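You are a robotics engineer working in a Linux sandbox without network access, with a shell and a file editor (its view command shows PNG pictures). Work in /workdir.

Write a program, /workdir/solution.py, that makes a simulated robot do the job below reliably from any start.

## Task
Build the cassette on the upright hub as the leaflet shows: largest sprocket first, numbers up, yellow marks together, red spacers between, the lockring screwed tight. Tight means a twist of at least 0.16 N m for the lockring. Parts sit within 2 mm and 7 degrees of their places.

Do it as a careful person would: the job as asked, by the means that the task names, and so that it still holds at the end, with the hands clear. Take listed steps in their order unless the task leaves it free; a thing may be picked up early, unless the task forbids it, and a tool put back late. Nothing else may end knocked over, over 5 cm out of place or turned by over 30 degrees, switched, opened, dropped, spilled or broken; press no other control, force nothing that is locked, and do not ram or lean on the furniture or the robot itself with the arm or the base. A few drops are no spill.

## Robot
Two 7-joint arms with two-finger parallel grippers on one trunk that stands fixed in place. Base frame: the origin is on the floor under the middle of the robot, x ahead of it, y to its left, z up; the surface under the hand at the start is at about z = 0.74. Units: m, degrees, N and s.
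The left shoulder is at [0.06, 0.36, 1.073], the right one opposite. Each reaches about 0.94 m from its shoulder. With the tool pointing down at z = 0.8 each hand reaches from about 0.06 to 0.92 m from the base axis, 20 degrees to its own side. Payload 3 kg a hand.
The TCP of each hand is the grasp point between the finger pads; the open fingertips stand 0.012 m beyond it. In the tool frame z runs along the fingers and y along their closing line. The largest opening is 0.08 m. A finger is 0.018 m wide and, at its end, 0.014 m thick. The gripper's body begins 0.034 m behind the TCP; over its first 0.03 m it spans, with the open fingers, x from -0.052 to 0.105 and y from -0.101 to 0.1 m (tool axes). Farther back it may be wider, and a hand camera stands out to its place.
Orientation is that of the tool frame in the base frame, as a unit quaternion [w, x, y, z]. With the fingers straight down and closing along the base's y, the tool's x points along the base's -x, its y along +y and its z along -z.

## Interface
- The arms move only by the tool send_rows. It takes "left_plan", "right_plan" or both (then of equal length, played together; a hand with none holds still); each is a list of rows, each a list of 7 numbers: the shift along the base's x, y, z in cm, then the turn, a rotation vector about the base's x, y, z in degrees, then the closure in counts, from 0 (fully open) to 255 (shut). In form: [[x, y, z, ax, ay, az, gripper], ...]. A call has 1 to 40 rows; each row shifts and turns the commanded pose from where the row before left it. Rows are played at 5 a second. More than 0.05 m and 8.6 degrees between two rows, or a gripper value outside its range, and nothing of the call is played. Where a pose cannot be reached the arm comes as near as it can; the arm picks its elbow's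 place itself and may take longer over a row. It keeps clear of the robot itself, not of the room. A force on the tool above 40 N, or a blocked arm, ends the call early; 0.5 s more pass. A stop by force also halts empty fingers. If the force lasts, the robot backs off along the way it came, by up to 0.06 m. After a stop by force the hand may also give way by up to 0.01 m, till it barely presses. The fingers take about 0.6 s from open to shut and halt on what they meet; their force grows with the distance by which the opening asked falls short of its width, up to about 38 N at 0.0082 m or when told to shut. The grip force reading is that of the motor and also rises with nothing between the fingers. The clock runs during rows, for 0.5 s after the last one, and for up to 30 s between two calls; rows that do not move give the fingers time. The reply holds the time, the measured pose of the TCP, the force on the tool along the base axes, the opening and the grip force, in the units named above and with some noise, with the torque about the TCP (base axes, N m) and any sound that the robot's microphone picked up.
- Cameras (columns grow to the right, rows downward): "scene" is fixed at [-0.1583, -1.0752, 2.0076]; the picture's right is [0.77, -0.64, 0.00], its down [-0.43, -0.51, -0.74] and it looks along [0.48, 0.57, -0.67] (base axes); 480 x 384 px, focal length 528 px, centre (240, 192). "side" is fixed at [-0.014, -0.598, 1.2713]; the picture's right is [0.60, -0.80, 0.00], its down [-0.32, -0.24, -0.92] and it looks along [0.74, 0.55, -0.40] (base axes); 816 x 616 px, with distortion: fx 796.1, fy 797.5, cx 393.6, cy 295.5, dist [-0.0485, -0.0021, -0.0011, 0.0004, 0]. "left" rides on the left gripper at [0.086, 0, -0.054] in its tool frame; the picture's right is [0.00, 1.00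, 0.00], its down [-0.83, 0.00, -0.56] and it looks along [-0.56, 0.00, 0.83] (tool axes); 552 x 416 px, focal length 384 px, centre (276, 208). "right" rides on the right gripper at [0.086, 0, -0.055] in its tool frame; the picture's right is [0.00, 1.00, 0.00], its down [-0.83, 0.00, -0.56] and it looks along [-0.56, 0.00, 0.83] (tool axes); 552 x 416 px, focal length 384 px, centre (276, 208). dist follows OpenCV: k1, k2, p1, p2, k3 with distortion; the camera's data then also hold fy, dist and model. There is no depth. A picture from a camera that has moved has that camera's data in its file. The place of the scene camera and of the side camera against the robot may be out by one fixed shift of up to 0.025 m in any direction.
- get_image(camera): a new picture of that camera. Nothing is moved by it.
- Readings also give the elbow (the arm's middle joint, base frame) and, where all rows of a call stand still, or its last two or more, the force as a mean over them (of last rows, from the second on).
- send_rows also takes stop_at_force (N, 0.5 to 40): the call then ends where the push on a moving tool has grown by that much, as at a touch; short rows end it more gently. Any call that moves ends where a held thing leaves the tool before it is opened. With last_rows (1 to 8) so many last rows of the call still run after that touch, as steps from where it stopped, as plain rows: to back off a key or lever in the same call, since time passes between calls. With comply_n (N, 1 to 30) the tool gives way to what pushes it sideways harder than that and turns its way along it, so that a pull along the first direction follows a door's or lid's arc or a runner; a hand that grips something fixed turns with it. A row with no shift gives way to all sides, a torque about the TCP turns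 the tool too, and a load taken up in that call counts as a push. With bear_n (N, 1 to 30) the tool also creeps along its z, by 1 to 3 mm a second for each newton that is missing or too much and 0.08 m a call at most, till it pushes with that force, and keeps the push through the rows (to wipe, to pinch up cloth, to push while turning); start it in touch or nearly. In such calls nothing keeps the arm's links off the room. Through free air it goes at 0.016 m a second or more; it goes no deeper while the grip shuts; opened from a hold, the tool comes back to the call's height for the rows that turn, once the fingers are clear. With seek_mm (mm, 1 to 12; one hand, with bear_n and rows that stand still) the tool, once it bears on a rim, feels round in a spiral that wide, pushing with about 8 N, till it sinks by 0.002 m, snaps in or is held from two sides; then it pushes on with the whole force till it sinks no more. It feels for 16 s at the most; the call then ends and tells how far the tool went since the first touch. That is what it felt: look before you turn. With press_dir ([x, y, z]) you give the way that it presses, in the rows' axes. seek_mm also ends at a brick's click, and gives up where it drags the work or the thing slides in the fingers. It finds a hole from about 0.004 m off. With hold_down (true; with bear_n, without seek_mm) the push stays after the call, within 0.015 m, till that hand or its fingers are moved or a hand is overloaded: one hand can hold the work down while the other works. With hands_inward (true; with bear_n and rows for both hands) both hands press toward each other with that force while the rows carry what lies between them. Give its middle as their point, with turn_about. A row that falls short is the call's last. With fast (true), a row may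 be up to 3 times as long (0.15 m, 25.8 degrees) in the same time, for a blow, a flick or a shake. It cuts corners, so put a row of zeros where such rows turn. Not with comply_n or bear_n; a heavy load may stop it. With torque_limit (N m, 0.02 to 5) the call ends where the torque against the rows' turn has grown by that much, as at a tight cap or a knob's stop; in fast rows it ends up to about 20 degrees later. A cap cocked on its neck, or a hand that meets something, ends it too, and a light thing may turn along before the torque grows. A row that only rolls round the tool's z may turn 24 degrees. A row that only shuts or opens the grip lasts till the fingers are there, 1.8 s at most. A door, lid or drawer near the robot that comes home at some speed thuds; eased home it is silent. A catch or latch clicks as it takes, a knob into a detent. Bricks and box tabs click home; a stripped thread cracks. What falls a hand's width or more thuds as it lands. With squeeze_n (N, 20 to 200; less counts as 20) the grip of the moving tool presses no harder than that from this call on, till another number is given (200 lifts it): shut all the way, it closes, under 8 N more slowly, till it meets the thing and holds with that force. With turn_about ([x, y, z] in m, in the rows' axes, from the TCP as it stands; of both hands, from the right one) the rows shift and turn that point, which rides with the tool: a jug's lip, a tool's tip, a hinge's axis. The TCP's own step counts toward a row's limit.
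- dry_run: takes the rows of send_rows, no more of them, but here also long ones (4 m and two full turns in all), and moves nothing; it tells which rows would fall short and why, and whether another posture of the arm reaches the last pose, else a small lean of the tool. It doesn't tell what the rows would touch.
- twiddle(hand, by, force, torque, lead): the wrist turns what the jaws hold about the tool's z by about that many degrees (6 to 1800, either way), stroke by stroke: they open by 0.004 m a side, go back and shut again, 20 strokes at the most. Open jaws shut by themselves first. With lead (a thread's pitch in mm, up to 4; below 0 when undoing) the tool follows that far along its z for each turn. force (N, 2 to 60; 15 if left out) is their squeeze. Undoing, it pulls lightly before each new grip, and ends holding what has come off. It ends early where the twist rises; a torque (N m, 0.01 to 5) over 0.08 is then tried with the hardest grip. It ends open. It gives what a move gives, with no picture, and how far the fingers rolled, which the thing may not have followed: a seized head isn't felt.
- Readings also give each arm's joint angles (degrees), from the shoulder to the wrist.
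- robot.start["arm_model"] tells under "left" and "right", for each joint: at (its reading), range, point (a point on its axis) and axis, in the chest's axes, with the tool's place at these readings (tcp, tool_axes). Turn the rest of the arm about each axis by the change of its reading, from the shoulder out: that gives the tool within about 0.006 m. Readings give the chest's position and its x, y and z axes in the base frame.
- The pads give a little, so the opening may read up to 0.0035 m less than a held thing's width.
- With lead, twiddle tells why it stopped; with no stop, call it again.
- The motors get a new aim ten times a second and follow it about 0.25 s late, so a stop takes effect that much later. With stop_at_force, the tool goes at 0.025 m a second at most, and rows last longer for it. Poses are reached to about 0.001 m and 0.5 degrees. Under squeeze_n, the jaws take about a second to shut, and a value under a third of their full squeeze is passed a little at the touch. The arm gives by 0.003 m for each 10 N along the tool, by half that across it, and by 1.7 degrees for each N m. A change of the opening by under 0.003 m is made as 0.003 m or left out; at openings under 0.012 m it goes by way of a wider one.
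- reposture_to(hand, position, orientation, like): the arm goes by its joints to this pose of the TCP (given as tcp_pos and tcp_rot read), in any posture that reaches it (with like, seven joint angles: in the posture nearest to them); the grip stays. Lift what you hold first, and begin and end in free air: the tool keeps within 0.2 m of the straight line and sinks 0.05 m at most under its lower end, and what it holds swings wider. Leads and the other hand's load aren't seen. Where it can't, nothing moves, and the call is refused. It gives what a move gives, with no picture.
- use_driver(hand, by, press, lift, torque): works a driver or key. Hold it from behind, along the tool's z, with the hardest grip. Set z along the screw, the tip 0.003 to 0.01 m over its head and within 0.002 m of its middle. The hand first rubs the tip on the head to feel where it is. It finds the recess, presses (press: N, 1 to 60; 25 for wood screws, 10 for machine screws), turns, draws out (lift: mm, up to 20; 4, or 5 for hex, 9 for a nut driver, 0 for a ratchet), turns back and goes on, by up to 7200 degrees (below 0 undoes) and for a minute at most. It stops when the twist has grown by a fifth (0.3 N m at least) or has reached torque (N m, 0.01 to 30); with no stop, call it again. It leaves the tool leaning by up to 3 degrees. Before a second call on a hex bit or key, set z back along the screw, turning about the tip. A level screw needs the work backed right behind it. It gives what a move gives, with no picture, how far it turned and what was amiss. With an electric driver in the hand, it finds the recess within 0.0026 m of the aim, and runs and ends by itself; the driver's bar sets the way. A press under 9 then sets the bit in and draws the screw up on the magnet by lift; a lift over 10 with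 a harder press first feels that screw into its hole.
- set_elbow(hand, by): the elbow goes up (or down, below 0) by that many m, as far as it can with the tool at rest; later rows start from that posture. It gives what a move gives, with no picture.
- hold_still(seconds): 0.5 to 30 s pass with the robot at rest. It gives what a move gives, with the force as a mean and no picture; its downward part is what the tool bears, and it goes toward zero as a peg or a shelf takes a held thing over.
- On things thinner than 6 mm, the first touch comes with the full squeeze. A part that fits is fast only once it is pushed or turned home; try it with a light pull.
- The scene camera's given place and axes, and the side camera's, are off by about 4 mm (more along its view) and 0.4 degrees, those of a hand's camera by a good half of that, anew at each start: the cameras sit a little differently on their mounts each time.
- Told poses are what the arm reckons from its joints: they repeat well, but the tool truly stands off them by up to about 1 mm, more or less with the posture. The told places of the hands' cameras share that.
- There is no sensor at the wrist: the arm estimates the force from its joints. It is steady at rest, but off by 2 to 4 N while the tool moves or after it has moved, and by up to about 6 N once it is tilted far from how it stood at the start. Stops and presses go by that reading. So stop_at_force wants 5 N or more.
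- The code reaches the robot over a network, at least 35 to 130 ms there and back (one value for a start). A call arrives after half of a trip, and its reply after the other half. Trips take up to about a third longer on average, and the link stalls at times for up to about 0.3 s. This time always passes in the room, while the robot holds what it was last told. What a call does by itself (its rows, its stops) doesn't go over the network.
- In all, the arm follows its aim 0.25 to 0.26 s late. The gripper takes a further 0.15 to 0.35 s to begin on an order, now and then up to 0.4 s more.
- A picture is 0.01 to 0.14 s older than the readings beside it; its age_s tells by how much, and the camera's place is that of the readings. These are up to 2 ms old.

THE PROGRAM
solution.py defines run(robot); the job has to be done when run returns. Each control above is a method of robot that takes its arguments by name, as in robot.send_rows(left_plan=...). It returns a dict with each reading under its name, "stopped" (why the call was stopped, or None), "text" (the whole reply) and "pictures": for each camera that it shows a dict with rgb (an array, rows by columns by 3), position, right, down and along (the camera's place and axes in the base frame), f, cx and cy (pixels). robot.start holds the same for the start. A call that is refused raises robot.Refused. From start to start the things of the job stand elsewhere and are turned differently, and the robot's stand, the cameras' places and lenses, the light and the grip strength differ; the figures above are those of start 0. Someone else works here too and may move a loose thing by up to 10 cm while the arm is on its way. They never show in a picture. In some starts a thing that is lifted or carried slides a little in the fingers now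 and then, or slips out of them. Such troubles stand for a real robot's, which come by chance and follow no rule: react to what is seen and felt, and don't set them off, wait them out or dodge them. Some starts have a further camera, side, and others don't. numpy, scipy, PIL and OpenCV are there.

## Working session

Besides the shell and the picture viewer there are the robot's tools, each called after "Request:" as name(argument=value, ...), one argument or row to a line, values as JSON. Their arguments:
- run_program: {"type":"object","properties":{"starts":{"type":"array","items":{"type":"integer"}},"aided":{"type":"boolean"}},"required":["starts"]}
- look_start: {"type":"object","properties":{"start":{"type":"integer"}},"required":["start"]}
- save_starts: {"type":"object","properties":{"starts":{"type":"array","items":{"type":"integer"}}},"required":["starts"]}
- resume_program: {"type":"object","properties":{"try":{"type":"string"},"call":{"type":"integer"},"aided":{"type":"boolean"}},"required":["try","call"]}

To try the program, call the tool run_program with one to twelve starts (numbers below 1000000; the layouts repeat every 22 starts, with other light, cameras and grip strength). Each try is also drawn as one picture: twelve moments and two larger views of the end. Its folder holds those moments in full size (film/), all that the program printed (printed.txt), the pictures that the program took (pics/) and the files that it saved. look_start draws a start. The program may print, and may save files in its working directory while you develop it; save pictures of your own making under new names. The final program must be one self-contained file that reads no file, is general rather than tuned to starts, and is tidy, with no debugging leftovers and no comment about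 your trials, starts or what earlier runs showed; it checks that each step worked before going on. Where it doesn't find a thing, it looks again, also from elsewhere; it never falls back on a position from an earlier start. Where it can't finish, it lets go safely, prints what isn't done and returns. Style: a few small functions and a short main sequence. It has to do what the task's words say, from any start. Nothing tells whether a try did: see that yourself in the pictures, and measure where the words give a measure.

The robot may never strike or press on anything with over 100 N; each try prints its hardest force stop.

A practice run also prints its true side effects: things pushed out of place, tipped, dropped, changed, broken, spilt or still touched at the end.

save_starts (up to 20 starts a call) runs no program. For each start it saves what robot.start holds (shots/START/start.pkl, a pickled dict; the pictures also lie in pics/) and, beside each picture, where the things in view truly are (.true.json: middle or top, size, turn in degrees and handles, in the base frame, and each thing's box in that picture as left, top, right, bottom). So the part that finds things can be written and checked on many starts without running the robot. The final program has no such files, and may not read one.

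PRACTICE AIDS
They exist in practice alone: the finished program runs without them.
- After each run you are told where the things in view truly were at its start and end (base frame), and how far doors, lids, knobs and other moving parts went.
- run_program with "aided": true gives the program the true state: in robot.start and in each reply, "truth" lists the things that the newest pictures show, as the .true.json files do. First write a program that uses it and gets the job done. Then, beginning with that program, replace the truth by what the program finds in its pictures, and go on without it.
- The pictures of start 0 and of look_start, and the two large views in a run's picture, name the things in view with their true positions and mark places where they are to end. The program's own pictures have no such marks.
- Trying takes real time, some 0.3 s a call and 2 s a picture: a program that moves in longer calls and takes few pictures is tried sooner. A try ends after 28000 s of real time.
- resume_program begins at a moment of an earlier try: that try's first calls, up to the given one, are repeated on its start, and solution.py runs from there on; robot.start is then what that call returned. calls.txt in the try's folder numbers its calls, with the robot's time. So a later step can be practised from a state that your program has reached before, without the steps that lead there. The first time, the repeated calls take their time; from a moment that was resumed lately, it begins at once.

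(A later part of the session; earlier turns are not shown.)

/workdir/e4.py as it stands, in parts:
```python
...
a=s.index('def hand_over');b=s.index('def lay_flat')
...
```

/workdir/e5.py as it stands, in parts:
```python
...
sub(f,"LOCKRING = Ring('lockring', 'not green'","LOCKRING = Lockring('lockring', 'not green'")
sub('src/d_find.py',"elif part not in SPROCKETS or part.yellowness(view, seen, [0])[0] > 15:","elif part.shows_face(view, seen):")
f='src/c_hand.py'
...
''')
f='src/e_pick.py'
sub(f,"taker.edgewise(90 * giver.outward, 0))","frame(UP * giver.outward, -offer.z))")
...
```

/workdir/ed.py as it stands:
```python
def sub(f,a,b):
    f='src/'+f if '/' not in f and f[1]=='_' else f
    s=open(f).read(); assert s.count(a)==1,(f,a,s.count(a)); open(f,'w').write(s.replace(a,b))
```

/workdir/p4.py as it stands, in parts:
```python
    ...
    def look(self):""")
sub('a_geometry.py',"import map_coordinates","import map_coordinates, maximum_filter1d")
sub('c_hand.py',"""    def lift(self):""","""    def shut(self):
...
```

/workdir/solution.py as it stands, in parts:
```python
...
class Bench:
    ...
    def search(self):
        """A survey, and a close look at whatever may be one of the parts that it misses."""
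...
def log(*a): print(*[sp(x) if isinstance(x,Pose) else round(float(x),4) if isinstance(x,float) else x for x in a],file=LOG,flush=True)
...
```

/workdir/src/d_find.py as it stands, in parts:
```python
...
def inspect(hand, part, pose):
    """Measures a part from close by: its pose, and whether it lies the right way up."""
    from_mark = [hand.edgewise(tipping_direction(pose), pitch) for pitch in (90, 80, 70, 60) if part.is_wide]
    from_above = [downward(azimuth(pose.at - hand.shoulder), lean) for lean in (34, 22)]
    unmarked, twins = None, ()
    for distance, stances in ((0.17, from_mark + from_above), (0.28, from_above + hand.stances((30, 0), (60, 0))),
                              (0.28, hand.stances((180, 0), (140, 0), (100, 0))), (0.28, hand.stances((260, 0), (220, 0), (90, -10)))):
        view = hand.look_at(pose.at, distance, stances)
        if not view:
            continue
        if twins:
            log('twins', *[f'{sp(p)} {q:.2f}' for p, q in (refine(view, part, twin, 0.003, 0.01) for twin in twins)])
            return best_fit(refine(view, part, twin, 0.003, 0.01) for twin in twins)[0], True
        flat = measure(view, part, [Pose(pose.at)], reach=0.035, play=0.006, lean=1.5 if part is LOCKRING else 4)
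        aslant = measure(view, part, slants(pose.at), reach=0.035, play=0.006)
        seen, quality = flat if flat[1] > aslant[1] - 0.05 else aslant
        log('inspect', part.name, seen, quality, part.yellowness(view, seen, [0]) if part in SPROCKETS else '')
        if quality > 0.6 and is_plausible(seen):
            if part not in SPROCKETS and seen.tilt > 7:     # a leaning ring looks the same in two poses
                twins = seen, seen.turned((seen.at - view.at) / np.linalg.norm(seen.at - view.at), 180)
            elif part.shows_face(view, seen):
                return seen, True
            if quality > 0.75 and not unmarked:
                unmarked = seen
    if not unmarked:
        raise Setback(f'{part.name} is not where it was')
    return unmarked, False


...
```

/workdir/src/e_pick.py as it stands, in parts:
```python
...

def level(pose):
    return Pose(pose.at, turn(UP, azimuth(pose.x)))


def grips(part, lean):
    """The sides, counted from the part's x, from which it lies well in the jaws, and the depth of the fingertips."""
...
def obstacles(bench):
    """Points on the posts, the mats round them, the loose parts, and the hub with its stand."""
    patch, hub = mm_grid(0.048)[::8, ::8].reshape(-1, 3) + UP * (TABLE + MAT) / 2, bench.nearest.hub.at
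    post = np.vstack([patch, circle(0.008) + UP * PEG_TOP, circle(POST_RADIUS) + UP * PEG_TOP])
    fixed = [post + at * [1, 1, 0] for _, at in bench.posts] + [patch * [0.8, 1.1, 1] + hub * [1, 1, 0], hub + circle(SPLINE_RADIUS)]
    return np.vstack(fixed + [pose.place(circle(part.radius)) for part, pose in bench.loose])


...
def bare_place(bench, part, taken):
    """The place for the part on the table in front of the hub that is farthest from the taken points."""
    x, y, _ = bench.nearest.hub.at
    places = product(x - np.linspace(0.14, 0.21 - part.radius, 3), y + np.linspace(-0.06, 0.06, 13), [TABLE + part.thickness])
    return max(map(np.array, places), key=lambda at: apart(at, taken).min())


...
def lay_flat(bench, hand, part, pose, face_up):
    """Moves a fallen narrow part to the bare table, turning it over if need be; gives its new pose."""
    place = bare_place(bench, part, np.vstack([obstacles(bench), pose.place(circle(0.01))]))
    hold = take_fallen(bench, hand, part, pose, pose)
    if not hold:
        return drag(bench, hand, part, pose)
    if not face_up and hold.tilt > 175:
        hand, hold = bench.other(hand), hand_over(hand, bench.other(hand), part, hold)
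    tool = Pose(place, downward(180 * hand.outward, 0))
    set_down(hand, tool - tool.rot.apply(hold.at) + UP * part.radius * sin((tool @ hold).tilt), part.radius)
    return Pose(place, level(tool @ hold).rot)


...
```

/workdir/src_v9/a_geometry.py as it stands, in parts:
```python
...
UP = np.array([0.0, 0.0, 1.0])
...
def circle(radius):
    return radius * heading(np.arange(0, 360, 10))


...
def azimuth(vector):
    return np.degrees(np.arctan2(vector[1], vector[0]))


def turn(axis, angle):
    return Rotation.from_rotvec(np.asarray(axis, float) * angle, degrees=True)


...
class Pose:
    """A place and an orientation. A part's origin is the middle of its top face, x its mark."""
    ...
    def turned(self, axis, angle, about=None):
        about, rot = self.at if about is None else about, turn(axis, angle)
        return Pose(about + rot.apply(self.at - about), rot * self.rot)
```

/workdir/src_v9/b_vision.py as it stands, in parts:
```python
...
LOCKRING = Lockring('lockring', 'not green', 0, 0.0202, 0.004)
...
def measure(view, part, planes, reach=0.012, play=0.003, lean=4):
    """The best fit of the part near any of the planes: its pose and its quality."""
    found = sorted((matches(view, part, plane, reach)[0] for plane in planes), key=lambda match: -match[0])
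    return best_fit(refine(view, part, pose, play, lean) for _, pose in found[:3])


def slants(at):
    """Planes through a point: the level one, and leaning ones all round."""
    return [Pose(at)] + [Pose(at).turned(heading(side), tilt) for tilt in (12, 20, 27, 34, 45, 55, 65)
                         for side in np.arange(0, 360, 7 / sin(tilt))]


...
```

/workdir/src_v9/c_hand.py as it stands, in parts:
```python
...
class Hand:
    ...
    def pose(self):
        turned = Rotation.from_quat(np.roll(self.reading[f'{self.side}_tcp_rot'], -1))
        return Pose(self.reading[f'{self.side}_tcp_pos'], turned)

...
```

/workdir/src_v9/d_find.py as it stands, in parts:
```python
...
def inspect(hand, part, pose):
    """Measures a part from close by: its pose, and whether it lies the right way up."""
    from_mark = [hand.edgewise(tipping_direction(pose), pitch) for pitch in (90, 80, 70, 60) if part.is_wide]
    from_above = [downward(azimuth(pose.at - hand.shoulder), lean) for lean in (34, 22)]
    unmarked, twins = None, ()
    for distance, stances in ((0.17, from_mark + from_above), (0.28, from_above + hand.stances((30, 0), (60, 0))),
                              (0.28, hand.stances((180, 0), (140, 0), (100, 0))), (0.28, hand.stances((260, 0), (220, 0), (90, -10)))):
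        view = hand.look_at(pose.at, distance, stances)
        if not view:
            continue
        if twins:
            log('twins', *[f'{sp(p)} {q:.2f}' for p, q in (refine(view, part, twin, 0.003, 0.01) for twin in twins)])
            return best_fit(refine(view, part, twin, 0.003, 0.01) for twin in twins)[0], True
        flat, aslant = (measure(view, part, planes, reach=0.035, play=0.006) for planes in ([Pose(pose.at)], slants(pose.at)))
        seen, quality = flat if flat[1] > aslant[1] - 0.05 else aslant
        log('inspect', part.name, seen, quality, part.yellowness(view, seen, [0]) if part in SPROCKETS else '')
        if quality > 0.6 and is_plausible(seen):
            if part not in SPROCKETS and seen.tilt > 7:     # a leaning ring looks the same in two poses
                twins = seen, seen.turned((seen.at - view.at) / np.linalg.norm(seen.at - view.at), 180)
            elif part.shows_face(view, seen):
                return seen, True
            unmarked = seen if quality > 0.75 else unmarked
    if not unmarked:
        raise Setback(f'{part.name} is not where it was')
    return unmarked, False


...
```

```bash
cd /workdir && for d in runs/0[2-5]*; do [ -f $d/log.txt ] || continue; awk -v d=$d '/=====/{cur=$0; sub(/.*===== /,"",cur); sub(/ \[.*/,"",cur)} /DROP/{drop=1} /left the tool/{ s=$0; sub(/^(\[[0-9]+\])+/,"",s); sub(/stopped in.*/,"",s); print d, (drop?"H":"-"), cur, s}' $d/log.txt; done | cut -c1-130
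```

```text
runs/024_start4 -     left t=68.8 [601.  145.  785.7] F[-0.7, -1.1, 1.0] w0.0393   
runs/024_start4 -     left t=79.7 [600.8 145.  787. ] F[-1.3, -0.6, 1.0] w0.0391   
runs/024_start4 -     left t=159.5 [604.2 220.2 783.8] F[-1.2, -0.3, 0.4] w0.0391   
runs/024_start4 -     left t=278.9 [608.5 295.2 783.6] F[-0.9, -3.4, -0.2] w0.0391   
runs/024_start4 -     left t=290.2 [608.3 295.  784.3] F[-0.4, -0.8, -0.4] w0.0389   
runs/024_start4 -     left t=338.8 [608.8 296.2 784.5] F[-1.1, -0.9, -0.7] w0.0389   
runs/028_start3 - sprocket 16 right    right t=956.4 [ 716.1 -247.2  801.2] F[-1.1, -2.3, -1.5] w0.0592   
runs/029_start11 - sprocket 20 right    right t=744.2 [ 722.1 -208.9 1014.7] F[0.2, 0.9, 0.6] w0.0   
runs/029_start11 - sprocket 20 right SETBACK 
runs/030_start14 - sprocket 26 right    right t=332.4 [ 650.3 -250.3 1080. ] F[-1.5, -2.2, 0.8] w0.0   
runs/030_start14 - sprocket 26 right SETBACK 
runs/030_start15 - sprocket 18 left    left t=761.1 [697.6 286.2 794.1] F[0.5, 0.7, 0.8] w0.0   
runs/030_start15 - sprocket 18 left SETBACK 
runs/030_start20 - spacer right    right t=803.3 [768.2 -14.  916.7] F[-0.2, 0.6, -0.2] w0.0   
runs/030_start20 - spacer right SETBACK 
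runs/036_start0 H spacer    left t=1129.6 [617.7  46.3 851.1] F[-0.6, 0.3, 0.5] w0.0   
runs/036_start0 H spacer SETBACK 
runs/036_start1 H spacer    right t=576.6 [752.1  44.8 969.7] F[0.2, -0.9, 1.5] w0.0303   
runs/036_start1 H spacer SETBACK 
runs/038_start3 - sprocket 22    left t=316.3 [820.  245.6 794.7] F[-0.1, -1.0, -0.1] w0.0   
runs/038_start3 - sprocket 22 SETBACK 
runs/038_start4 - sprocket 24    right t=308.0 [ 789.2 -208.2  792.5] F[1.5, 0.5, 2.2] w0.0   
runs/038_start4 - sprocket 24 SETBACK 
runs/040_start6 H sprocket 28    left t=334.7 [725.2 115.9 819. ] F[-0.2, 0.3, 0.2] w0.0326   
runs/040_start6 H sprocket 28 SETBACK 
runs/040_start6 H sprocket 28    left t=423.6 [727.2 103.5 774.4] F[-0.2, 0.9, 0.8] w0.0337   
runs/040_start6 H sprocket 28 SETBACK 
runs/040_start6 H sprocket 28    left t=509.2 [733.5 115.7 765.7] F[-0.2, -0.7, 4.6] w0.0071   
runs/041_start7 H sprocket 20    right t=1607.4 [667.9  18.5 761.7] F[-0.4, 0.5, -0.5] w0.0   
runs/041_start7 H sprocket 20 SETBACK 
runs/041_start7 H sprocket 20    right t=2026.8 [ 672.2 -132.3  888.7] F[-0.1, -0.1, -2.8] w0.0   
runs/041_start7 H sprocket 20 SETBACK 
runs/042_start26 - sprocket 26    right t=410.5 [ 846.4 -392.1  877.1] F[-0.3, 1.1, -0.8] w0.0   
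runs/042_start26 - sprocket 26 SETBACK 
runs/043_start10 H sprocket 18    left t=1330.2 [616.2 104.4 758.8] F[-0.2, 0.4, 0.6] w0.0668   
runs/043_start10 H sprocket 18 SETBACK 
runs/043_start12 H sprocket 18    left t=1834.5 [609.2  52.8 877.9] F[-1.3, -1.8, -2.4] w0.0214   
runs/043_start12 H sprocket 18 SETBACK 
runs/043_start12 H sprocket 18    left t=1935.4 [615.1  59.3 863.1] F[-1.5, -1.9, -1.5] w0.0111   
runs/043_start12 H sprocket 18 GAVE UP sprocket 18 
runs/043_start9 - spacer    right t=611.4 [748.  -26.8 926.7] F[1.6, -1.7, 1.8] w0.0   
runs/043_start9 - spacer SETBACK 
runs/046_start12 H sprocket 14    left t=1890.2 [644.5   1.4 781.1] F[-2.0, -1.1, -1.6] w0.0512   
runs/046_start12 H sprocket 14 SETBACK 
runs/046_start9 H sprocket 14    left t=1529.4 [736.9 136.1 924. ] F[-0.1, -0.2, -0.5] w0.0386   
runs/047_start10 H sprocket 18    left t=1436.7 [711.3 424.6 780. ] F[-2.6, -2.8, 6.2] w0.0042   
runs/047_start10 H sprocket 12    left t=2789.2 [618.7  46.3 755.9] F[1.0, -0.1, 1.5] w0.043   
runs/047_start12 H sprocket 18    left t=1469.6 [612.7 -28.2 753.8] F[-0.7, -1.9, 0.3] w0.0   
runs/047_start12 H sprocket 18    left t=1575.5 [749.1  26.3 926.6] F[-0.9, -1.8, -0.4] w0.0526   
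runs/047_start12 H lockring    left t=2438.5 [767.6  35.5 938.7] F[-0.3, -2.2, -1.4] w0.0   
runs/047_start13 H sprocket 18    right t=2649.6 [641.4  42.8 754. ] F[-0.9, 2.0, -1.7] w0.0571   
runs/049_start12 - sprocket 18    left t=964.5 [726.8 220.5 864.3] F[-0.3, -2.2, -1.0] w0.0   
runs/049_start12 H sprocket 18    left t=1233.2 [754.9  30.  926.6] F[-0.7, -2.3, -1.1] w0.0267   
runs/049_start14 H spacer    right t=1786.8 [744.4 -71.5 926.3] F[-0.2, 1.8, 1.1] w0.0   
runs/050_start14 H sprocket 18    right t=1157.2 [634.5  22.8 881.6] F[-0.3, 1.1, -0.6] w0.0274   
runs/050_start14 H sprocket 18    right t=1236.1 [602.4  27.3 782.6] F[1.6, 1.5, -0.2] w0.0673   
runs/050_start15 - sprocket 28    left t=269.1 [759.2 206.  904.8] F[1.1, 1.3, -0.3] w0.0   
runs/050_start16 H sprocket 16    left t=1416.2 [644.1 -66.7 781.9] F[0.3, 2.3, 0.3] w0.0155   
runs/051_start14 H sprocket 12    right t=1887.2 [765.7  -8.  924.3] F[-0.7, 1.2, -0.4] w0.0   
runs/052_start16 - sprocket 26    right t=407.9 [ 854.8 -386.9  876.8] F[0.4, -0.1, -1.0] w0.0   
runs/052_start17 H sprocket 12    right t=2571.3 [578.3  45.9 752.1] F[-0.6, -0.1, 1.0] w0.053   
runs/053_start1 H sprocket 14    left t=550.9 [627.5  85.  992.2] F[0.5, -0.7, 0.8] w0.0111   
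runs/054_start1 H sprocket 18    left t=382.2 [627.7  84.  992. ] F[0.8, -1.5, -1.6] w0.0   
runs/055_start3 H sprocket 18    left t=245.7 [708.2 364.4 804.3] F[0.1, -2.0, -2.4] w0.067   
runs/055_start3 H sprocket 16    right t=339.5 [ 717.9 -249.   801.1] F[0.5, 0.0, -0.7] w0.048   
runs/056_start11 - sprocket 16    right t=989.8 [ 757.7 -126.7  908.3] F[-0.9, 0.9, -1.3] w0.0   
runs/056_start11 - sprocket 16    right t=1131.0 [632.9 -31.5 888. ] F[-0.6, -0.5, -0.3] w0.0165   
runs/056_start3 - sprocket 16    right t=994.7 [741.1 -84.7 867.1] F[-0.5, -3.1, -2.2] w0.0182   
```

```bash
cd /workdir && cat > fin.py <<'E'
import glob,re,ast
s=''.join(open(f).read() for f in sorted(glob.glob('src/[a-y]_*.py')))
s=''.join(l for l in s.splitlines(True) if not re.match(r'\s*log(_call|_miss)?\(',l)).rstrip()+'\n'
assert not re.search(r'\blog(_\w+)?\(|\bsp\(',s)
tree=ast.parse(s);open('solution.py','w').write(s)
names=[n.id for n in ast.walk(tree) if isinstance(n,ast.Name) and isinstance(n.ctx,ast.Load)]+[n.attr for n in ast.walk(tree) if isinstance(n,ast.Attribute) and isinstance(n.ctx,ast.Load)]
for n in ast.walk(tree):
    if isinstance(n,(ast.FunctionDef,ast.ClassDef)) and n.name not in names and not n.name.startswith('__'): print('unused def',n.name)
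    if isinstance(n,ast.FunctionDef):
        st={m.id for m in ast.walk(n) if isinstance(m,ast.Name) and isinstance(m.ctx,ast.Store)}|{a.arg for a in n.args.args}
        ld={m.id for m in ast.walk(n) if isinstance(m,ast.Name) and isinstance(m.ctx,ast.Load)}
        if st-ld-{'_','self'}: print('unused local',n.name,st-ld-{'_','self'})
for n in tree.body:
    if isinstance(n,ast.Assign):
        for m in ast.walk(n.targets[0]):
            if isinstance(m,ast.Name) and m.id not in names: print('unused const',m.id)
L=s.splitlines();print(len(L),'lines; over 120:',sum(len(l)>120 for l in L),'over 130:',sum(len(l)>130 for l in L),'max',max(map(len,L)))
print('long defs',sorted([(n.end_lineno-n.lineno+1,n.name) for n in ast.walk(tree) if isinstance(n,ast.FunctionDef)],reverse=True)[:12], 'n defs',sum(isinstance(n,ast.FunctionDef) for n in ast.walk(tree)))
E
python fin.py; cp solution.py final_v1.py; ls runs/056_start0; head -5 runs/056_start0/calls.txt | cut -c1-300; grep -n twiddle runs/056_start0/calls.txt | cut -c1-300; ls runs/056_start0/pics | tail -4
```

```text
unused local distinct {'quality'}
unused def run
unused local draw_kernel {'angles'}
unused local orient {'view', 'response'}
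unused local shows_face {'pose', 'view'}
1445 lines; over 120: 34 over 130: 12 max 157
long defs [(27, 'calibrate'), (25, 'inspect'), (24, 'reach_for'), (22, 'tighten'), (22, 'find_edges'), (19, 'refine'), (19, 'hand_over'), (19, 'drag'), (18, 'take_narrow'), (18, 'take_across'), (18, 'prepare'), (17, 'thread_on')] n defs 160
calls.txt
film
film.png
log.txt
pics
printed.txt
shots.pkl
solution.py
1 4.8 s send_rows
2 9.6 s send_rows
3 9.7 s dry_run
4 12.4 s send_rows
5 12.5 s get_image
805:805 1341.5 s twiddle
808:808 1375.5 s twiddle
811:811 1409.0 s twiddle
814:814 1443.0 s twiddle
817:817 1476.8 s twiddle
820:820 1510.7 s twiddle
823:823 1526.7 s twiddle
855_right.json
855_right.png
885_right.json
885_right.png
```

```bash
cd /workdir && python - <<'E'
from ed import sub
sub('d_find.py',"""        flat = measure(view, part, [Pose(pose.at)], reach=0.035, play=0.006, lean=1.5 if part is LOCKRING else 4)
        aslant = measure(view, part, slants(pose.at), reach=0.035, play=0.006)
        seen, quality = flat if flat[1] > aslant[1] - 0.05 else aslant
""","""        flat, aslant = (measure(view, part, planes, reach=0.035, play=0.006) for planes in ([Pose(pose.at)], slants(pose.at)))
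        seen, quality = flat if flat[1] > aslant[1] - 0.05 else aslant
        seen = level(seen) if part is LOCKRING and seen.tilt < 12 else seen
""")
sub('e_pick.py',"""def level(pose):
    return Pose(pose.at, turn(UP, azimuth(pose.x)))


""","")
sub('a_geometry.py',"""        return Pose(about + rot.apply(self.at - about), rot * self.rot)
""","""        return Pose(about + rot.apply(self.at - about), rot * self.rot)


def level(pose):
    return Pose(pose.at, turn(UP, azimuth(pose.x)))
""")
sub('e_pick.py',"""    place = bare_place(bench, part, np.vstack([obstacles(bench), pose.place(circle(0.01))]))
""","""    bad_place = [pose.place(circle(0.01))] if face_up and pose.tilt < 7 else []
    place = bare_place(bench, part, np.vstack([obstacles(bench), *bad_place]))
""")
E
python mk.py x5.py
```

```text
(no output)
```

Request:
run_program(
  starts=[40,41,42,43,44,45,46,47,48,49],
)

```text
start 40: the program ran to its end; ended at 1655 s after 901 calls; force stops 0; side effects: none; picture: runs/057_start40/film.png
truly, at the start (base frame, m): cassette sprocket middle [0.854, 0.335, 0.775], turned -76.0 degrees; cassette sprocket middle [0.833, 0.177, 0.775], turned -76.0 degrees; cassette sprocket middle [0.734, 0.38, 0.775], turned -97.0 degrees; cassette sprocket middle [0.72, 0.275, 0.775], turned -113.0 degrees; cassette sprocket middle [0.705, 0.164, 0.775], turned -129.0 degrees; spacer ring middle [0.637, 0.388, 0.775], turned -98.0 degrees; spacer ring middle [0.626, 0.313, 0.775], turned -98.0 degrees; spacer ring middle [0.616, 0.239, 0.775], turned -98.0 degrees; spacer ring middle [0.606, 0.165, 0.775], turned -98.0 degrees; cassette sprocket middle [0.866, -0.244, 0.775], turned -104.0 degrees; cassette sprocket middle [0.85, -0.404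, 0.775], turned -102.0 degrees; cassette sprocket middle [0.734, -0.242, 0.775], turned -127.0 degrees; cassette sprocket middle [0.727, -0.381, 0.775], turned -127.0 degrees; spacer ring middle [0.647, -0.19, 0.775], turned -96.0 degrees; spacer ring middle [0.64, -0.265, 0.775], turned -96.0 degrees; spacer ring middle [0.632, -0.339, 0.775], turned -96.0 degrees
truly, at the end (base frame, m): cassette sprocket middle [0.768, -0.015, 0.865], turned -91.0 degrees; cassette sprocket middle [0.768, -0.015, 0.878], turned -90.0 degrees; cassette sprocket middle [0.768, -0.015, 0.899], turned -90.0 degrees; cassette sprocket middle [0.768, -0.015, 0.886], turned -90.0 degrees; cassette sprocket middle [0.768, -0.015, 0.894], turned -90.0 degrees; spacer ring middle [0.768, -0.015, 0.871], turned -76.0 degrees; spacer ring middle [0.768, -0.015, 0.867], turned -91.0 degrees; spacer ring middle [0.768, -0.015, 0.88], turned -88.0 degrees; spacer ring middle [0.768, -0.015, 0.876], turned -88.0 degrees; cassette sprocket middle [0.768, -0.015, 0.874], turned -90.0 degrees; cassette sprocket middle [0.768, -0.015, 0.869], turned -89.0 degrees; cassette sprocket middle [0.768, -0.015, 0.882], turned -89.0 degrees; cassette sprocket middle [0.768, -0.015, 0.89], turned -90.0 degrees; spacer ring middle [0.768, -0.015, 0.888], turned -97.0 degrees; spacer ring middle [0.768, -0.015, 0.884], turned -92.0 degrees; spacer ring middle [0.768, -0.015, 0.897], turned -92.0 degrees
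A part has slipped from the right hand
Trying again: the right hand did not finish its move

start 41: the program ran to its end; ended at 1853 s after 939 calls; force stops 0; side effects: none; picture: runs/057_start41/film.png
truly, at the start (base frame, m): cassette sprocket middle [0.85, 0.35, 0.775], turned -75.0 degrees; cassette sprocket middle [0.831, 0.191, 0.775], turned -75.0 degrees; cassette sprocket middle [0.729, 0.392, 0.775], turned -96.0 degrees; cassette sprocket middle [0.717, 0.287, 0.775], turned -112.0 degrees; cassette sprocket middle [0.703, 0.176, 0.775], turned -128.0 degrees; spacer ring middle [0.631, 0.399, 0.775], turned -97.0 degrees; spacer ring middle [0.622, 0.324, 0.775], turned -97.0 degrees; spacer ring middle [0.614, 0.25, 0.775], turned -97.0 degrees; spacer ring middle [0.605, 0.175, 0.775], turned -97.0 degrees; cassette sprocket middle [0.86, -0.231, 0.775], turned -107.0 degrees; cassette sprocket middle [0.837, -0.389, 0.775], turned -105.0 degrees; cassette sprocket middle [0.729, -0.221, 0.775], turned -130.0 degrees; cassette sprocket middle [0.715, -0.36, 0.775], turned -130.0 degrees; spacer ring middle [0.645, -0.165, 0.775], turned -98.0 degrees; spacer ring middle [0.633, -0.24, 0.775], turned -98.0 degrees; spacer ring middle [0.622, -0.314, 0.775], turned -98.0 degrees
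truly, at the end (base frame, m): cassette sprocket middle [0.769, -0.015, 0.865], turned -90.0 degrees; cassette sprocket middle [0.768, -0.015, 0.878], turned -90.0 degrees; cassette sprocket middle [0.768, -0.015, 0.899], turned -90.0 degrees; cassette sprocket middle [0.768, -0.015, 0.886], turned -90.0 degrees; cassette sprocket middle [0.768, -0.015, 0.894], turned -90.0 degrees; spacer ring middle [0.768, -0.015, 0.876], turned -90.0 degrees; spacer ring middle [0.768, -0.015, 0.871], turned -95.0 degrees; spacer ring middle [0.768, -0.015, 0.867], turned -78.0 degrees; spacer ring middle [0.768, -0.015, 0.88], turned -95.0 degrees; cassette sprocket middle [0.768, -0.015, 0.874], turned -90.0 degrees; cassette sprocket middle [0.768, -0.015, 0.869], turned -90.0 degrees; cassette sprocket middle [0.768, -0.015, 0.882], turned -90.0 degrees; cassette sprocket middle [0.768, -0.015, 0.89], turned -91.0 degrees; spacer ring middle [0.768, -0.015, 0.888], turned -90.0 degrees; spacer ring middle [0.768, -0.015, 0.892], turned -129.0 degrees; spacer ring middle [0.768, -0.015, 0.884], turned -91.0 degrees
A part has slipped from the left hand
Trying again: the left hand did not finish its move
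Trying again: something is in the way of the fingers

start 42: the program ran to its end; ended at 1512 s after 799 calls; force stops 0; side effects: none; picture: runs/057_start42/film.png
truly, at the start (base frame, m): cassette sprocket middle [0.829, 0.367, 0.775], turned -69.0 degrees; cassette sprocket middle [0.827, 0.207, 0.775], turned -69.0 degrees; cassette sprocket middle [0.704, 0.397, 0.775], turned -90.0 degrees; cassette sprocket middle [0.703, 0.291, 0.775], turned -106.0 degrees; cassette sprocket middle [0.702, 0.179, 0.775], turned -122.0 degrees; spacer ring middle [0.606, 0.393, 0.775], turned -91.0 degrees; spacer ring middle [0.605, 0.318, 0.775], turned -91.0 degrees; spacer ring middle [0.604, 0.243, 0.775], turned -91.0 degrees; spacer ring middle [0.603, 0.168, 0.775], turned -91.0 degrees; cassette sprocket middle [0.855, -0.24, 0.775], turned -96.0 degrees; cassette sprocket middle [0.861, -0.4, 0.775], turned -94.0 degrees; cassette sprocket middle [0.724, -0.255, 0.775], turned -120.0 degrees; cassette sprocket middle [0.735, -0.394, 0.775], turned -120.0 degrees; spacer ring middle [0.631, -0.215, 0.775], turned -88.0 degrees; spacer ring middle [0.634, -0.29, 0.775], turned -88.0 degrees; spacer ring middle [0.636, -0.365, 0.775], turned -88.0 degrees
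truly, at the end (base frame, m): cassette sprocket middle [0.768, -0.015, 0.865], turned -90.0 degrees; cassette sprocket middle [0.768, -0.015, 0.878], turned -90.0 degrees; cassette sprocket middle [0.768, -0.015, 0.899], turned -91.0 degrees; cassette sprocket middle [0.768, -0.015, 0.886], turned -90.0 degrees; cassette sprocket middle [0.768, -0.015, 0.894], turned -92.0 degrees; spacer ring middle [0.768, -0.015, 0.867], turned -89.0 degrees; spacer ring middle [0.768, -0.015, 0.871], turned -91.0 degrees; spacer ring middle [0.768, -0.015, 0.876], turned -96.0 degrees; spacer ring middle [0.768, -0.015, 0.88], turned -88.0 degrees; cassette sprocket middle [0.768, -0.015, 0.874], turned -89.0 degrees; cassette sprocket middle [0.768, -0.015, 0.869], turned -90.0 degrees; cassette sprocket middle [0.768, -0.015, 0.882], turned -89.0 degrees; cassette sprocket middle [0.768, -0.015, 0.89], turned -90.0 degrees; spacer ring middle [0.768, -0.015, 0.888], turned -90.0 degrees; spacer ring middle [0.768, -0.015, 0.884], turned -90.0 degrees; spacer ring middle [0.768, -0.015, 0.892], turned -91.0 degrees

start 43: the program ran to its end; ended at 1558 s after 826 calls; force stops 0; side effects: none; picture: runs/057_start43/film.png
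truly, at the start (base frame, m): cassette sprocket middle [0.827, 0.398, 0.775], turned -59.0 degrees; cassette sprocket middle [0.853, 0.24, 0.775], turned -59.0 degrees; cassette sprocket middle [0.699, 0.405, 0.775], turned -79.0 degrees; cassette sprocket middle [0.716, 0.3, 0.775], turned -95.0 degrees; cassette sprocket middle [0.735, 0.19, 0.775], turned -112.0 degrees; spacer ring middle [0.603, 0.383, 0.775], turned -80.0 degrees; spacer ring middle [0.615, 0.309, 0.775], turned -80.0 degrees; spacer ring middle [0.628, 0.235, 0.775], turned -80.0 degrees; spacer ring middle [0.64, 0.161, 0.775], turned -80.0 degrees; cassette sprocket middle [0.855, -0.199, 0.775], turned -104.0 degrees; cassette sprocket middle [0.838, -0.358, 0.775], turned -103.0 degrees; cassette sprocket middle [0.724, -0.195, 0.775], turned -128.0 degrees; cassette sprocket middle [0.714, -0.334, 0.775], turned -128.0 degrees; spacer ring middle [0.637, -0.142, 0.775], turned -96.0 degrees; spacer ring middle [0.629, -0.217, 0.775], turned -96.0 degrees; spacer ring middle [0.621, -0.291, 0.775], turned -96.0 degrees
truly, at the end (base frame, m): cassette sprocket middle [0.768, -0.015, 0.865], turned -90.0 degrees; cassette sprocket middle [0.768, -0.015, 0.878], turned -91.0 degrees; cassette sprocket middle [0.768, -0.015, 0.899], turned -90.0 degrees; cassette sprocket middle [0.768, -0.015, 0.886], turned -91.0 degrees; cassette sprocket middle [0.768, -0.015, 0.894], turned -90.0 degrees; spacer ring middle [0.768, -0.015, 0.867], turned -89.0 degrees; spacer ring middle [0.768, -0.015, 0.88], turned -96.0 degrees; spacer ring middle [0.768, -0.015, 0.871], turned -97.0 degrees; spacer ring middle [0.768, -0.015, 0.876], turned -106.0 degrees; cassette sprocket middle [0.768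, -0.015, 0.874], turned -90.0 degrees; cassette sprocket middle [0.768, -0.015, 0.869], turned -90.0 degrees; cassette sprocket middle [0.768, -0.015, 0.882], turned -90.0 degrees; cassette sprocket middle [0.768, -0.015, 0.89], turned -90.0 degrees; spacer ring middle [0.768, -0.015, 0.884], turned -67.0 degrees; spacer ring middle [0.768, -0.015, 0.888], turned -91.0 degrees; spacer ring middle [0.768, -0.015, 0.892], turned -90.0 degrees

start 44: the program ran to its end; ended at 1457 s after 803 calls; force stops 0; side effects: none; picture: runs/057_start44/film.png
truly, at the start (base frame, m): cassette sprocket middle [0.845, 0.318, 0.775], turned -73.0 degrees; cassette sprocket middle [0.832, 0.158, 0.775], turned -73.0 degrees; cassette sprocket middle [0.722, 0.355, 0.775], turned -93.0 degrees; cassette sprocket middle [0.714, 0.25, 0.775], turned -109.0 degrees; cassette sprocket middle [0.706, 0.138, 0.775], turned -126.0 degrees; spacer ring middle [0.624, 0.357, 0.775], turned -94.0 degrees; spacer ring middle [0.618, 0.282, 0.775], turned -94.0 degrees; spacer ring middle [0.613, 0.208, 0.775], turned -94.0 degrees; spacer ring middle [0.607, 0.133, 0.775], turned -94.0 degrees; cassette sprocket middle [0.817, -0.209, 0.775], turned -99.0 degrees; cassette sprocket middle [0.816, -0.369, 0.775], turned -97.0 degrees; cassette sprocket middle [0.686, -0.218, 0.775], turned -122.0 degrees; cassette sprocket middle [0.691, -0.358, 0.775], turned -122.0 degrees; spacer ring middle [0.595, -0.175, 0.775], turned -90.0 degrees; spacer ring middle [0.594, -0.25, 0.775], turned -90.0 degrees; spacer ring middle [0.593, -0.325, 0.775], turned -90.0 degrees
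truly, at the end (base frame, m): cassette sprocket middle [0.768, -0.015, 0.865], turned -90.0 degrees; cassette sprocket middle [0.768, -0.015, 0.878], turned -90.0 degrees; cassette sprocket middle [0.768, -0.015, 0.899], turned -91.0 degrees; cassette sprocket middle [0.768, -0.015, 0.886], turned -91.0 degrees; cassette sprocket middle [0.768, -0.015, 0.894], turned -90.0 degrees; spacer ring middle [0.768, -0.015, 0.871], turned -91.0 degrees; spacer ring middle [0.768, -0.015, 0.867], turned -90.0 degrees; spacer ring middle [0.768, -0.015, 0.876], turned -90.0 degrees; spacer ring middle [0.768, -0.015, 0.88], turned -86.0 degrees; cassette sprocket middle [0.768, -0.015, 0.874], turned -89.0 degrees; cassette sprocket middle [0.768, -0.015, 0.869], turned -89.0 degrees; cassette sprocket middle [0.768, -0.015, 0.882], turned -89.0 degrees; cassette sprocket middle [0.768, -0.015, 0.89], turned -89.0 degrees; spacer ring middle [0.768, -0.015, 0.888], turned -90.0 degrees; spacer ring middle [0.768, -0.015, 0.884], turned -90.0 degrees; spacer ring middle [0.768, -0.015, 0.892], turned -83.0 degrees

start 45: the program ran to its end; ended at 1458 s after 930 calls; force stops 0; side effects: none; picture: runs/057_start45/film.png
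truly, at the start (base frame, m): cassette sprocket middle [0.873, 0.459, 0.775], turned -70.0 degrees; cassette sprocket middle [0.868, 0.299, 0.775], turned -70.0 degrees; cassette sprocket middle [0.749, 0.491, 0.775], turned -91.0 degrees; cassette sprocket middle [0.745, 0.385, 0.775], turned -107.0 degrees; cassette sprocket middle [0.742, 0.273, 0.775], turned -123.0 degrees; spacer ring middle [0.65, 0.489, 0.775], turned -92.0 degrees; spacer ring middle [0.648, 0.414, 0.775], turned -92.0 degrees; spacer ring middle [0.646, 0.339, 0.775], turned -92.0 degrees; spacer ring middle [0.644, 0.264, 0.775], turned -92.0 degrees; cassette sprocket middle [0.863, -0.127, 0.775], turned -95.0 degrees; cassette sprocket middle [0.871, -0.287, 0.775], turned -93.0 degrees; cassette sprocket middle [0.733, -0.144, 0.775], turned -119.0 degrees; cassette sprocket middle [0.746, -0.283, 0.775], turned -119.0 degrees; spacer ring middle [0.639, -0.106, 0.775], turned -87.0 degrees; spacer ring middle [0.643, -0.181, 0.775], turned -87.0 degrees; spacer ring middle [0.646, -0.256, 0.775], turned -87.0 degrees
truly, at the end (base frame, m): cassette sprocket middle [0.769, 0.085, 0.865], turned -90.0 degrees; cassette sprocket middle [0.768, 0.085, 0.878], turned -91.0 degrees; cassette sprocket middle [0.768, 0.084, 0.901], turned -172.0 degrees; cassette sprocket middle [0.768, 0.085, 0.886], turned -90.0 degrees; cassette sprocket middle [0.768, 0.085, 0.894], turned -90.0 degrees; spacer ring middle [0.768, 0.085, 0.892], turned -93.0 degrees; spacer ring middle [0.768, 0.085, 0.888], turned -88.0 degrees; spacer ring middle [0.768, 0.085, 0.884], turned -89.0 degrees; spacer ring middle [0.768, 0.085, 0.897], turned -90.0 degrees; cassette sprocket middle [0.768, 0.085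, 0.874], turned -90.0 degrees; cassette sprocket middle [0.769, 0.085, 0.869], turned -90.0 degrees; cassette sprocket middle [0.768, 0.085, 0.882], turned -90.0 degrees; cassette sprocket middle [0.768, 0.085, 0.89], turned -91.0 degrees; spacer ring middle [0.768, 0.085, 0.876], turned -90.0 degrees; spacer ring middle [0.768, 0.085, 0.871], turned -89.0 degrees; spacer ring middle [0.768, 0.085, 0.88], turned -91.0 degrees

start 46: the program ran to its end; ended at 1090 s after 2207 calls; force stops 0; side effects: none; picture: runs/057_start46/film.png
truly, at the start (base frame, m): cassette sprocket middle [0.861, 0.32, 0.775], turned -65.0 degrees; cassette sprocket middle [0.87, 0.16, 0.775], turned -65.0 degrees; cassette sprocket middle [0.734, 0.341, 0.775], turned -86.0 degrees; cassette sprocket middle [0.74, 0.235, 0.775], turned -102.0 degrees; cassette sprocket middle [0.747, 0.123, 0.775], turned -118.0 degrees; spacer ring middle [0.637, 0.329, 0.775], turned -87.0 degrees; spacer ring middle [0.641, 0.255, 0.775], turned -87.0 degrees; spacer ring middle [0.645, 0.18, 0.775], turned -87.0 degrees; spacer ring middle [0.65, 0.105, 0.775], turned -87.0 degrees; cassette sprocket middle [0.848, -0.207, 0.775], turned -107.0 degrees; cassette sprocket middle [0.823, -0.365, 0.775], turned -105.0 degrees; cassette sprocket middle [0.717, -0.197, 0.775], turned -131.0 degrees; cassette sprocket middle [0.701, -0.336, 0.775], turned -130.0 degrees; spacer ring middle [0.633, -0.14, 0.775], turned -99.0 degrees; spacer ring middle [0.621, -0.215, 0.775], turned -99.0 degrees; spacer ring middle [0.61, -0.289, 0.775], turned -99.0 degrees
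truly, at the end (base frame, m): cassette sprocket middle [0.768, -0.015, 0.865], turned -91.0 degrees; cassette sprocket middle [0.919, 0.176, 0.761], turned -65.0 degrees; cassette sprocket middle [0.734, 0.341, 0.775], turned -86.0 degrees; cassette sprocket middle [0.74, 0.235, 0.775], turned -102.0 degrees; cassette sprocket middle [0.747, 0.123, 0.775], turned -118.0 degrees; spacer ring middle [0.768, -0.015, 0.876], turned -91.0 degrees; spacer ring middle [0.641, 0.255, 0.775], turned -87.0 degrees; spacer ring middle [0.768, -0.015, 0.871], turned -91.0 degrees; spacer ring middle [0.768, -0.015, 0.867], turned -90.0 degrees; cassette sprocket middle [0.768, -0.015, 0.874], turned -89.0 degrees; cassette sprocket middle [0.768, -0.015, 0.869], turned -90.0 degrees; cassette sprocket middle [0.717, -0.197, 0.775], turned -131.0 degrees; cassette sprocket middle [0.701, -0.336, 0.775], turned -130.0 degrees; spacer ring middle [0.633, -0.14, 0.775], turned -99.0 degrees; spacer ring middle [0.621, -0.215, 0.775], turned -99.0 degrees; spacer ring middle [0.61, -0.289, 0.775], turned -99.0 degrees
Trying again: sprocket 22 is out of reach
Trying again: sprocket 22 is out of reach
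Trying again: sprocket 22 is out of reach
Trying again: sprocket 22 is out of reach
Stopped: sprocket 22 is out of reach. Not done: sprocket 22, spacer, sprocket 20, spacer, sprocket 18, spacer, sprocket 16, spacer, sprocket 14, spacer, sprocket 12, tight lockring.

start 47: the program ran to its end; ended at 1843 s after 1099 calls; force stops 0; side effects: none; picture: runs/057_start47/film.png
truly, at the start (base frame, m): cassette sprocket middle [0.837, 0.441, 0.775], turned -69.0 degrees; cassette sprocket middle [0.835, 0.281, 0.775], turned -69.0 degrees; cassette sprocket middle [0.712, 0.47, 0.775], turned -90.0 degrees; cassette sprocket middle [0.711, 0.364, 0.775], turned -106.0 degrees; cassette sprocket middle [0.709, 0.252, 0.775], turned -122.0 degrees; spacer ring middle [0.614, 0.466, 0.775], turned -91.0 degrees; spacer ring middle [0.613, 0.391, 0.775], turned -91.0 degrees; spacer ring middle [0.612, 0.316, 0.775], turned -91.0 degrees; spacer ring middle [0.611, 0.241, 0.775], turned -91.0 degrees; cassette sprocket middle [0.848, -0.102, 0.775], turned -100.0 degrees; cassette sprocket middle [0.842, -0.262, 0.775], turned -99.0 degrees; cassette sprocket middle [0.716, -0.107, 0.775], turned -124.0 degrees; cassette sprocket middle [0.717, -0.248, 0.775], turned -124.0 degrees; spacer ring middle [0.626, -0.062, 0.775], turned -92.0 degrees; spacer ring middle [0.623, -0.136, 0.775], turned -92.0 degrees; spacer ring middle [0.62, -0.211, 0.775], turned -92.0 degrees
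truly, at the end (base frame, m): cassette sprocket middle [0.768, 0.085, 0.865], turned -90.0 degrees; cassette sprocket middle [0.768, 0.085, 0.878], turned -91.0 degrees; cassette sprocket middle [0.768, 0.085, 0.899], turned -90.0 degrees; cassette sprocket middle [0.768, 0.085, 0.886], turned -91.0 degrees; cassette sprocket middle [0.768, 0.085, 0.894], turned -90.0 degrees; spacer ring middle [0.768, 0.085, 0.892], turned -89.0 degrees; spacer ring middle [0.768, 0.085, 0.884], turned -88.0 degrees; spacer ring middle [0.768, 0.085, 0.897], turned -89.0 degrees; spacer ring middle [0.768, 0.085, 0.888], turned -90.0 degrees; cassette sprocket middle [0.768, 0.085, 0.874], turned -90.0 degrees; cassette sprocket middle [0.768, 0.085, 0.869], turned -90.0 degrees; cassette sprocket middle [0.768, 0.085, 0.882], turned -89.0 degrees; cassette sprocket middle [0.768, 0.085, 0.89], turned -90.0 degrees; spacer ring middle [0.768, 0.085, 0.876], turned -93.0 degrees; spacer ring middle [0.768, 0.085, 0.871], turned -94.0 degrees; spacer ring middle [0.768, 0.085, 0.88], turned -92.0 degrees
A part has slipped from the left hand
Trying again: the left hand did not finish its move

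start 48: the program ran to its end; ended at 1571 s after 1013 calls; force stops 0; side effects: none; picture: runs/057_start48/film.png
truly, at the start (base frame, m): cassette sprocket middle [0.827, 0.265, 0.775], turned -70.0 degrees; cassette sprocket middle [0.822, 0.105, 0.775], turned -70.0 degrees; cassette sprocket middle [0.703, 0.297, 0.775], turned -91.0 degrees; cassette sprocket middle [0.7, 0.191, 0.775], turned -107.0 degrees; cassette sprocket middle [0.697, 0.079, 0.775], turned -123.0 degrees; spacer ring middle [0.605, 0.295, 0.775], turned -92.0 degrees; spacer ring middle [0.603, 0.22, 0.775], turned -92.0 degrees; spacer ring middle [0.601, 0.145, 0.775], turned -92.0 degrees; spacer ring middle [0.598, 0.07, 0.775], turned -92.0 degrees; cassette sprocket middle [0.82, -0.233, 0.775], turned -91.0 degrees; cassette sprocket middle [0.84, -0.391, 0.775], turned -89.0 degrees; cassette sprocket middle [0.692, -0.259, 0.775], turned -115.0 degrees; cassette sprocket middle [0.715, -0.397, 0.775], turned -114.0 degrees; spacer ring middle [0.595, -0.228, 0.775], turned -83.0 degrees; spacer ring middle [0.604, -0.302, 0.775], turned -83.0 degrees; spacer ring middle [0.614, -0.377, 0.775], turned -83.0 degrees
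truly, at the end (base frame, m): cassette sprocket middle [0.768, -0.065, 0.865], turned -90.0 degrees; cassette sprocket middle [0.768, -0.065, 0.878], turned -91.0 degrees; cassette sprocket middle [0.768, -0.065, 0.899], turned -90.0 degrees; cassette sprocket middle [0.768, -0.065, 0.886], turned -91.0 degrees; cassette sprocket middle [0.768, -0.065, 0.894], turned -91.0 degrees; spacer ring middle [0.768, -0.065, 0.88], turned -91.0 degrees; spacer ring middle [0.768, -0.065, 0.876], turned -92.0 degrees; spacer ring middle [0.768, -0.065, 0.871], turned -90.0 degrees; spacer ring middle [0.768, -0.065, 0.867], turned -93.0 degrees; cassette sprocket middle [0.768, -0.065, 0.874], turned -90.0 degrees; cassette sprocket middle [0.768, -0.065, 0.869], turned -90.0 degrees; cassette sprocket middle [0.768, -0.065, 0.882], turned -90.0 degrees; cassette sprocket middle [0.768, -0.065, 0.89], turned -90.0 degrees; spacer ring middle [0.768, -0.065, 0.888], turned -91.0 degrees; spacer ring middle [0.768, -0.065, 0.892], turned -99.0 degrees; spacer ring middle [0.768, -0.065, 0.884], turned -70.0 degrees
Trying again: lockring is not where it was

start 49: the program ran to its end; ended at 1599 s after 852 calls; force stops 0; side effects: none; picture: runs/057_start49/film.png
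truly, at the start (base frame, m): cassette sprocket middle [0.851, 0.396, 0.775], turned -75.0 degrees; cassette sprocket middle [0.832, 0.238, 0.775], turned -75.0 degrees; cassette sprocket middle [0.73, 0.439, 0.775], turned -96.0 degrees; cassette sprocket middle [0.717, 0.334, 0.775], turned -112.0 degrees; cassette sprocket middle [0.704, 0.223, 0.775], turned -128.0 degrees; spacer ring middle [0.632, 0.445, 0.775], turned -97.0 degrees; spacer ring middle [0.623, 0.371, 0.775], turned -97.0 degrees; spacer ring middle [0.614, 0.296, 0.775], turned -97.0 degrees; spacer ring middle [0.605, 0.222, 0.775], turned -97.0 degrees; cassette sprocket middle [0.844, -0.182, 0.775], turned -93.0 degrees; cassette sprocket middle [0.858, -0.341, 0.775], turned -92.0 degrees; cassette sprocket middle [0.715, -0.203, 0.775], turned -117.0 degrees; cassette sprocket middle [0.733, -0.342, 0.775], turned -117.0 degrees; spacer ring middle [0.619, -0.168, 0.775], turned -85.0 degrees; spacer ring middle [0.626, -0.243, 0.775], turned -85.0 degrees; spacer ring middle [0.632, -0.318, 0.775], turned -85.0 degrees
truly, at the end (base frame, m): cassette sprocket middle [0.768, 0.035, 0.865], turned -90.0 degrees; cassette sprocket middle [0.768, 0.035, 0.878], turned -90.0 degrees; cassette sprocket middle [0.768, 0.035, 0.899], turned -89.0 degrees; cassette sprocket middle [0.768, 0.035, 0.886], turned -90.0 degrees; cassette sprocket middle [0.768, 0.035, 0.894], turned -90.0 degrees; spacer ring middle [0.768, 0.035, 0.892], turned -98.0 degrees; spacer ring middle [0.768, 0.035, 0.884], turned -96.0 degrees; spacer ring middle [0.768, 0.035, 0.888], turned -89.0 degrees; spacer ring middle [0.768, 0.035, 0.897], turned -88.0 degrees; cassette sprocket middle [0.768, 0.035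, 0.874], turned -89.0 degrees; cassette sprocket middle [0.768, 0.035, 0.869], turned -90.0 degrees; cassette sprocket middle [0.768, 0.035, 0.882], turned -89.0 degrees; cassette sprocket middle [0.768, 0.035, 0.89], turned -89.0 degrees; spacer ring middle [0.768, 0.035, 0.876], turned -90.0 degrees; spacer ring middle [0.768, 0.035, 0.871], turned -90.0 degrees; spacer ring middle [0.768, 0.035, 0.867], turned -91.0 degrees
```

```bash
cd /workdir; awk '/===== sprocket 12/{f=1} f' runs/057_start45/log.txt | grep -v "ELBOW" | cut -c1-170; echo; echo =========; awk '/===== sprocket 22/{f=1} f' runs/057_start46/log.txt | grep -v "ELBOW" | cut -c1-190 | head -40
```

```text
===== sprocket 12 [748.71 490.53 777.94] yaw 178.8 tilt 0.4@-152
[132]inspect sprocket 12 [748.09 491.4  777.04] yaw 178.9 tilt 0.7@-53 1.0 [100.04]
grip sprocket 12 side 6 lean 0.0
[133]take sprocket 12 [748.24 491.63 777.07] yaw 178.9 tilt 0.2@93 1.0
  miss [ 0.26 -0.43  0.13]
  gripped 0.0533
[134]  sight rel [-0.79  0.21  4.84] yaw -0.1 tilt 0.1 173 0.81 moved [ 0.56 -0.6  -0.75]
[135]  sight rel [-0.01  0.43  0.77] yaw -0.0 tilt 0.1 -85 0.74 moved [-0.26 -0.05 -0.34]
  reached [-0.29 -0.01 -1.83] yaw 0.1 tilt 0.0@-93 release -0.0025
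[136]SEAT sprocket 12 [ 0.71 -0.17  1.37] yaw -0.3 tilt 3.2 -3 0.78
   left t=1234.7 [767.8  85.  914.2] F[0.9, 0.3, 1.4] w0.0424   stopped in row 13 (left hand): FORCE
  pressed 2.1039
===== lockring [592.97  16.34 748.38] yaw -0.1 tilt 2.5@-97
[137]inspect lockring [595.68  16.28 746.3 ] yaw 0.0 tilt 0.0@0 1.0 
  lettering 0.9978664
grip lockring side -45 lean 0.0
[138]take lockring [594.14  18.05 748.87] yaw -179.9 tilt 3.9@135 0.7333
  miss [-0.34  0.15  0.23]
  gripped 0.0395
   left t=1268.4 [766.8  86.  916.6] F[1.7, -1.2, -0.2] w0.039   stopped in row 6 (left hand): FORCE
ring [ 0.09 -0.71  6.45] yaw 0.2 tilt 0.2@-22
[139]SEAT lockring [0.19 0.57 5.62] yaw 0.1 tilt 0.7 79 0.83
TW 0.0056 [ 0.82 -0.36  4.4 ] 
TW 0.0046 [ 0.52 -0.06  3.8 ] 
TW 0.0036 [ 0.92 -0.06  2.8 ] 
TW 0.0026 [ 0.82 -0.46  2.  ] 
TW 0.0024 [ 0.72 -0.86  0.8 ] the twist at the wrist rose to the torque asked for
[140]SEAT lockring [-0.69 -0.15  0.61] yaw 0.1 tilt 0.5 62 0.9
END

=========
===== sprocket 22 [871.9  160.57 777.23] yaw -155.0 tilt 0.3@180
[77]inspect sprocket 22 [871.11 160.69 776.93] yaw -155.0 tilt 0.1@-55 0.9965 [81.52]
[78]inspect sprocket 22 [877.18 163.6  775.4 ] yaw -154.4 tilt 28.9@25 0.9888 [121.86]
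[79]inspect sprocket 22 [891.46 170.38 772.34] yaw -154.3 tilt 24.9@25 0.9963 [124.22]
[80]inspect sprocket 22 [919.76 176.06 763.5 ] yaw -151.6 tilt 25.1@8 0.9698 [122.74]
drag [49.24 -8.68  0.  ]
SETBACK sprocket 22 is out of reach
[86][87][88]survey missing ['sprocket 22'] ['lockring [669.48 -41.17 748.26] yaw -0.0 tilt 3.1@-91']
 suspect sprocket 22 [920.75 176.47 763.01] yaw -151.6 tilt 24.9@8
[89]inspect sprocket 22 [922.75 181.12 759.36] yaw -142.2 tilt 26.0@15 0.4237 [36.97]
[90]inspect sprocket 22 [920.28 175.88 762.56] yaw -151.7 tilt 24.9@8 0.9617 [120.47]
===== sprocket 22 [920.28 175.88 762.56] yaw -151.7 tilt 24.9@8
[91]inspect sprocket 22 [920.02 176.11 762.37] yaw -151.7 tilt 24.9@8 0.9967 [144.42]
drag [49.24 -8.68  0.  ]
SETBACK sprocket 22 is out of reach
[97][98][99]survey missing ['sprocket 22'] ['lockring [669.1  -41.42 748.33] yaw -0.0 tilt 3.5@-94']
 suspect sprocket 22 [920.61 176.24 762.9 ] yaw -151.6 tilt 24.9@8
[100]inspect sprocket 22 [918.7  182.48 765.71] yaw -141.1 tilt 27.9@10 0.4427 [16.53]
[101]inspect sprocket 22 [920.53 176.15 762.28] yaw -151.7 tilt 24.9@8 0.9652 [114.47]
===== sprocket 22 [920.53 176.15 762.28] yaw -151.7 tilt 24.9@8
[102]inspect sprocket 22 [919.84 176.13 762.57] yaw -151.5 tilt 25.1@8 0.9663 [129.8]
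drag [49.24 -8.68  0.  ]
SETBACK sprocket 22 is out of reach
[108][109][110]survey missing ['sprocket 22'] ['lockring [669.36 -41.26 748.25] yaw -0.0 tilt 2.6@-85']
 suspect sprocket 22 [920.63 176.31 763.22] yaw -151.6 tilt 24.8@7
[111]inspect sprocket 22 [921.73 181.3  759.99] yaw -142.1 tilt 26.2@15 0.4122 [39.77]
[112]inspect sprocket 22 [920.35 175.85 762.58] yaw -151.7 tilt 24.9@8 0.9547 [120.08]
===== sprocket 22 [920.35 175.85 762.58] yaw -151.7 tilt 24.9@8
[113]inspect sprocket 22 [920.06 176.03 762.49] yaw -151.7 tilt 24.9@8 0.9867 [132.28]
drag [49.24 -8.68  0.  ]
SETBACK sprocket 22 is out of reach
[119][120][121]survey missing ['sprocket 22'] ['lockring [669.66 -40.85 748.32] yaw -0.0 tilt 3.1@-87']
 suspect sprocket 22 [920.81 176.48 763.29] yaw -151.6 tilt 24.9@7
[122]inspect sprocket 22 [919.59 175.99 762.74] yaw -151.6 tilt 25.1@8 0.9551 [127.15]
===== sprocket 22 [919.59 175.99 762.74] yaw -151.6 tilt 25.1@8
[123]inspect sprocket 22 [920.03 176.14 762.29] yaw -151.7 tilt 24.9@8 0.9933 [132.35]
drag [49.24 -8.68  0.  ]
END
```

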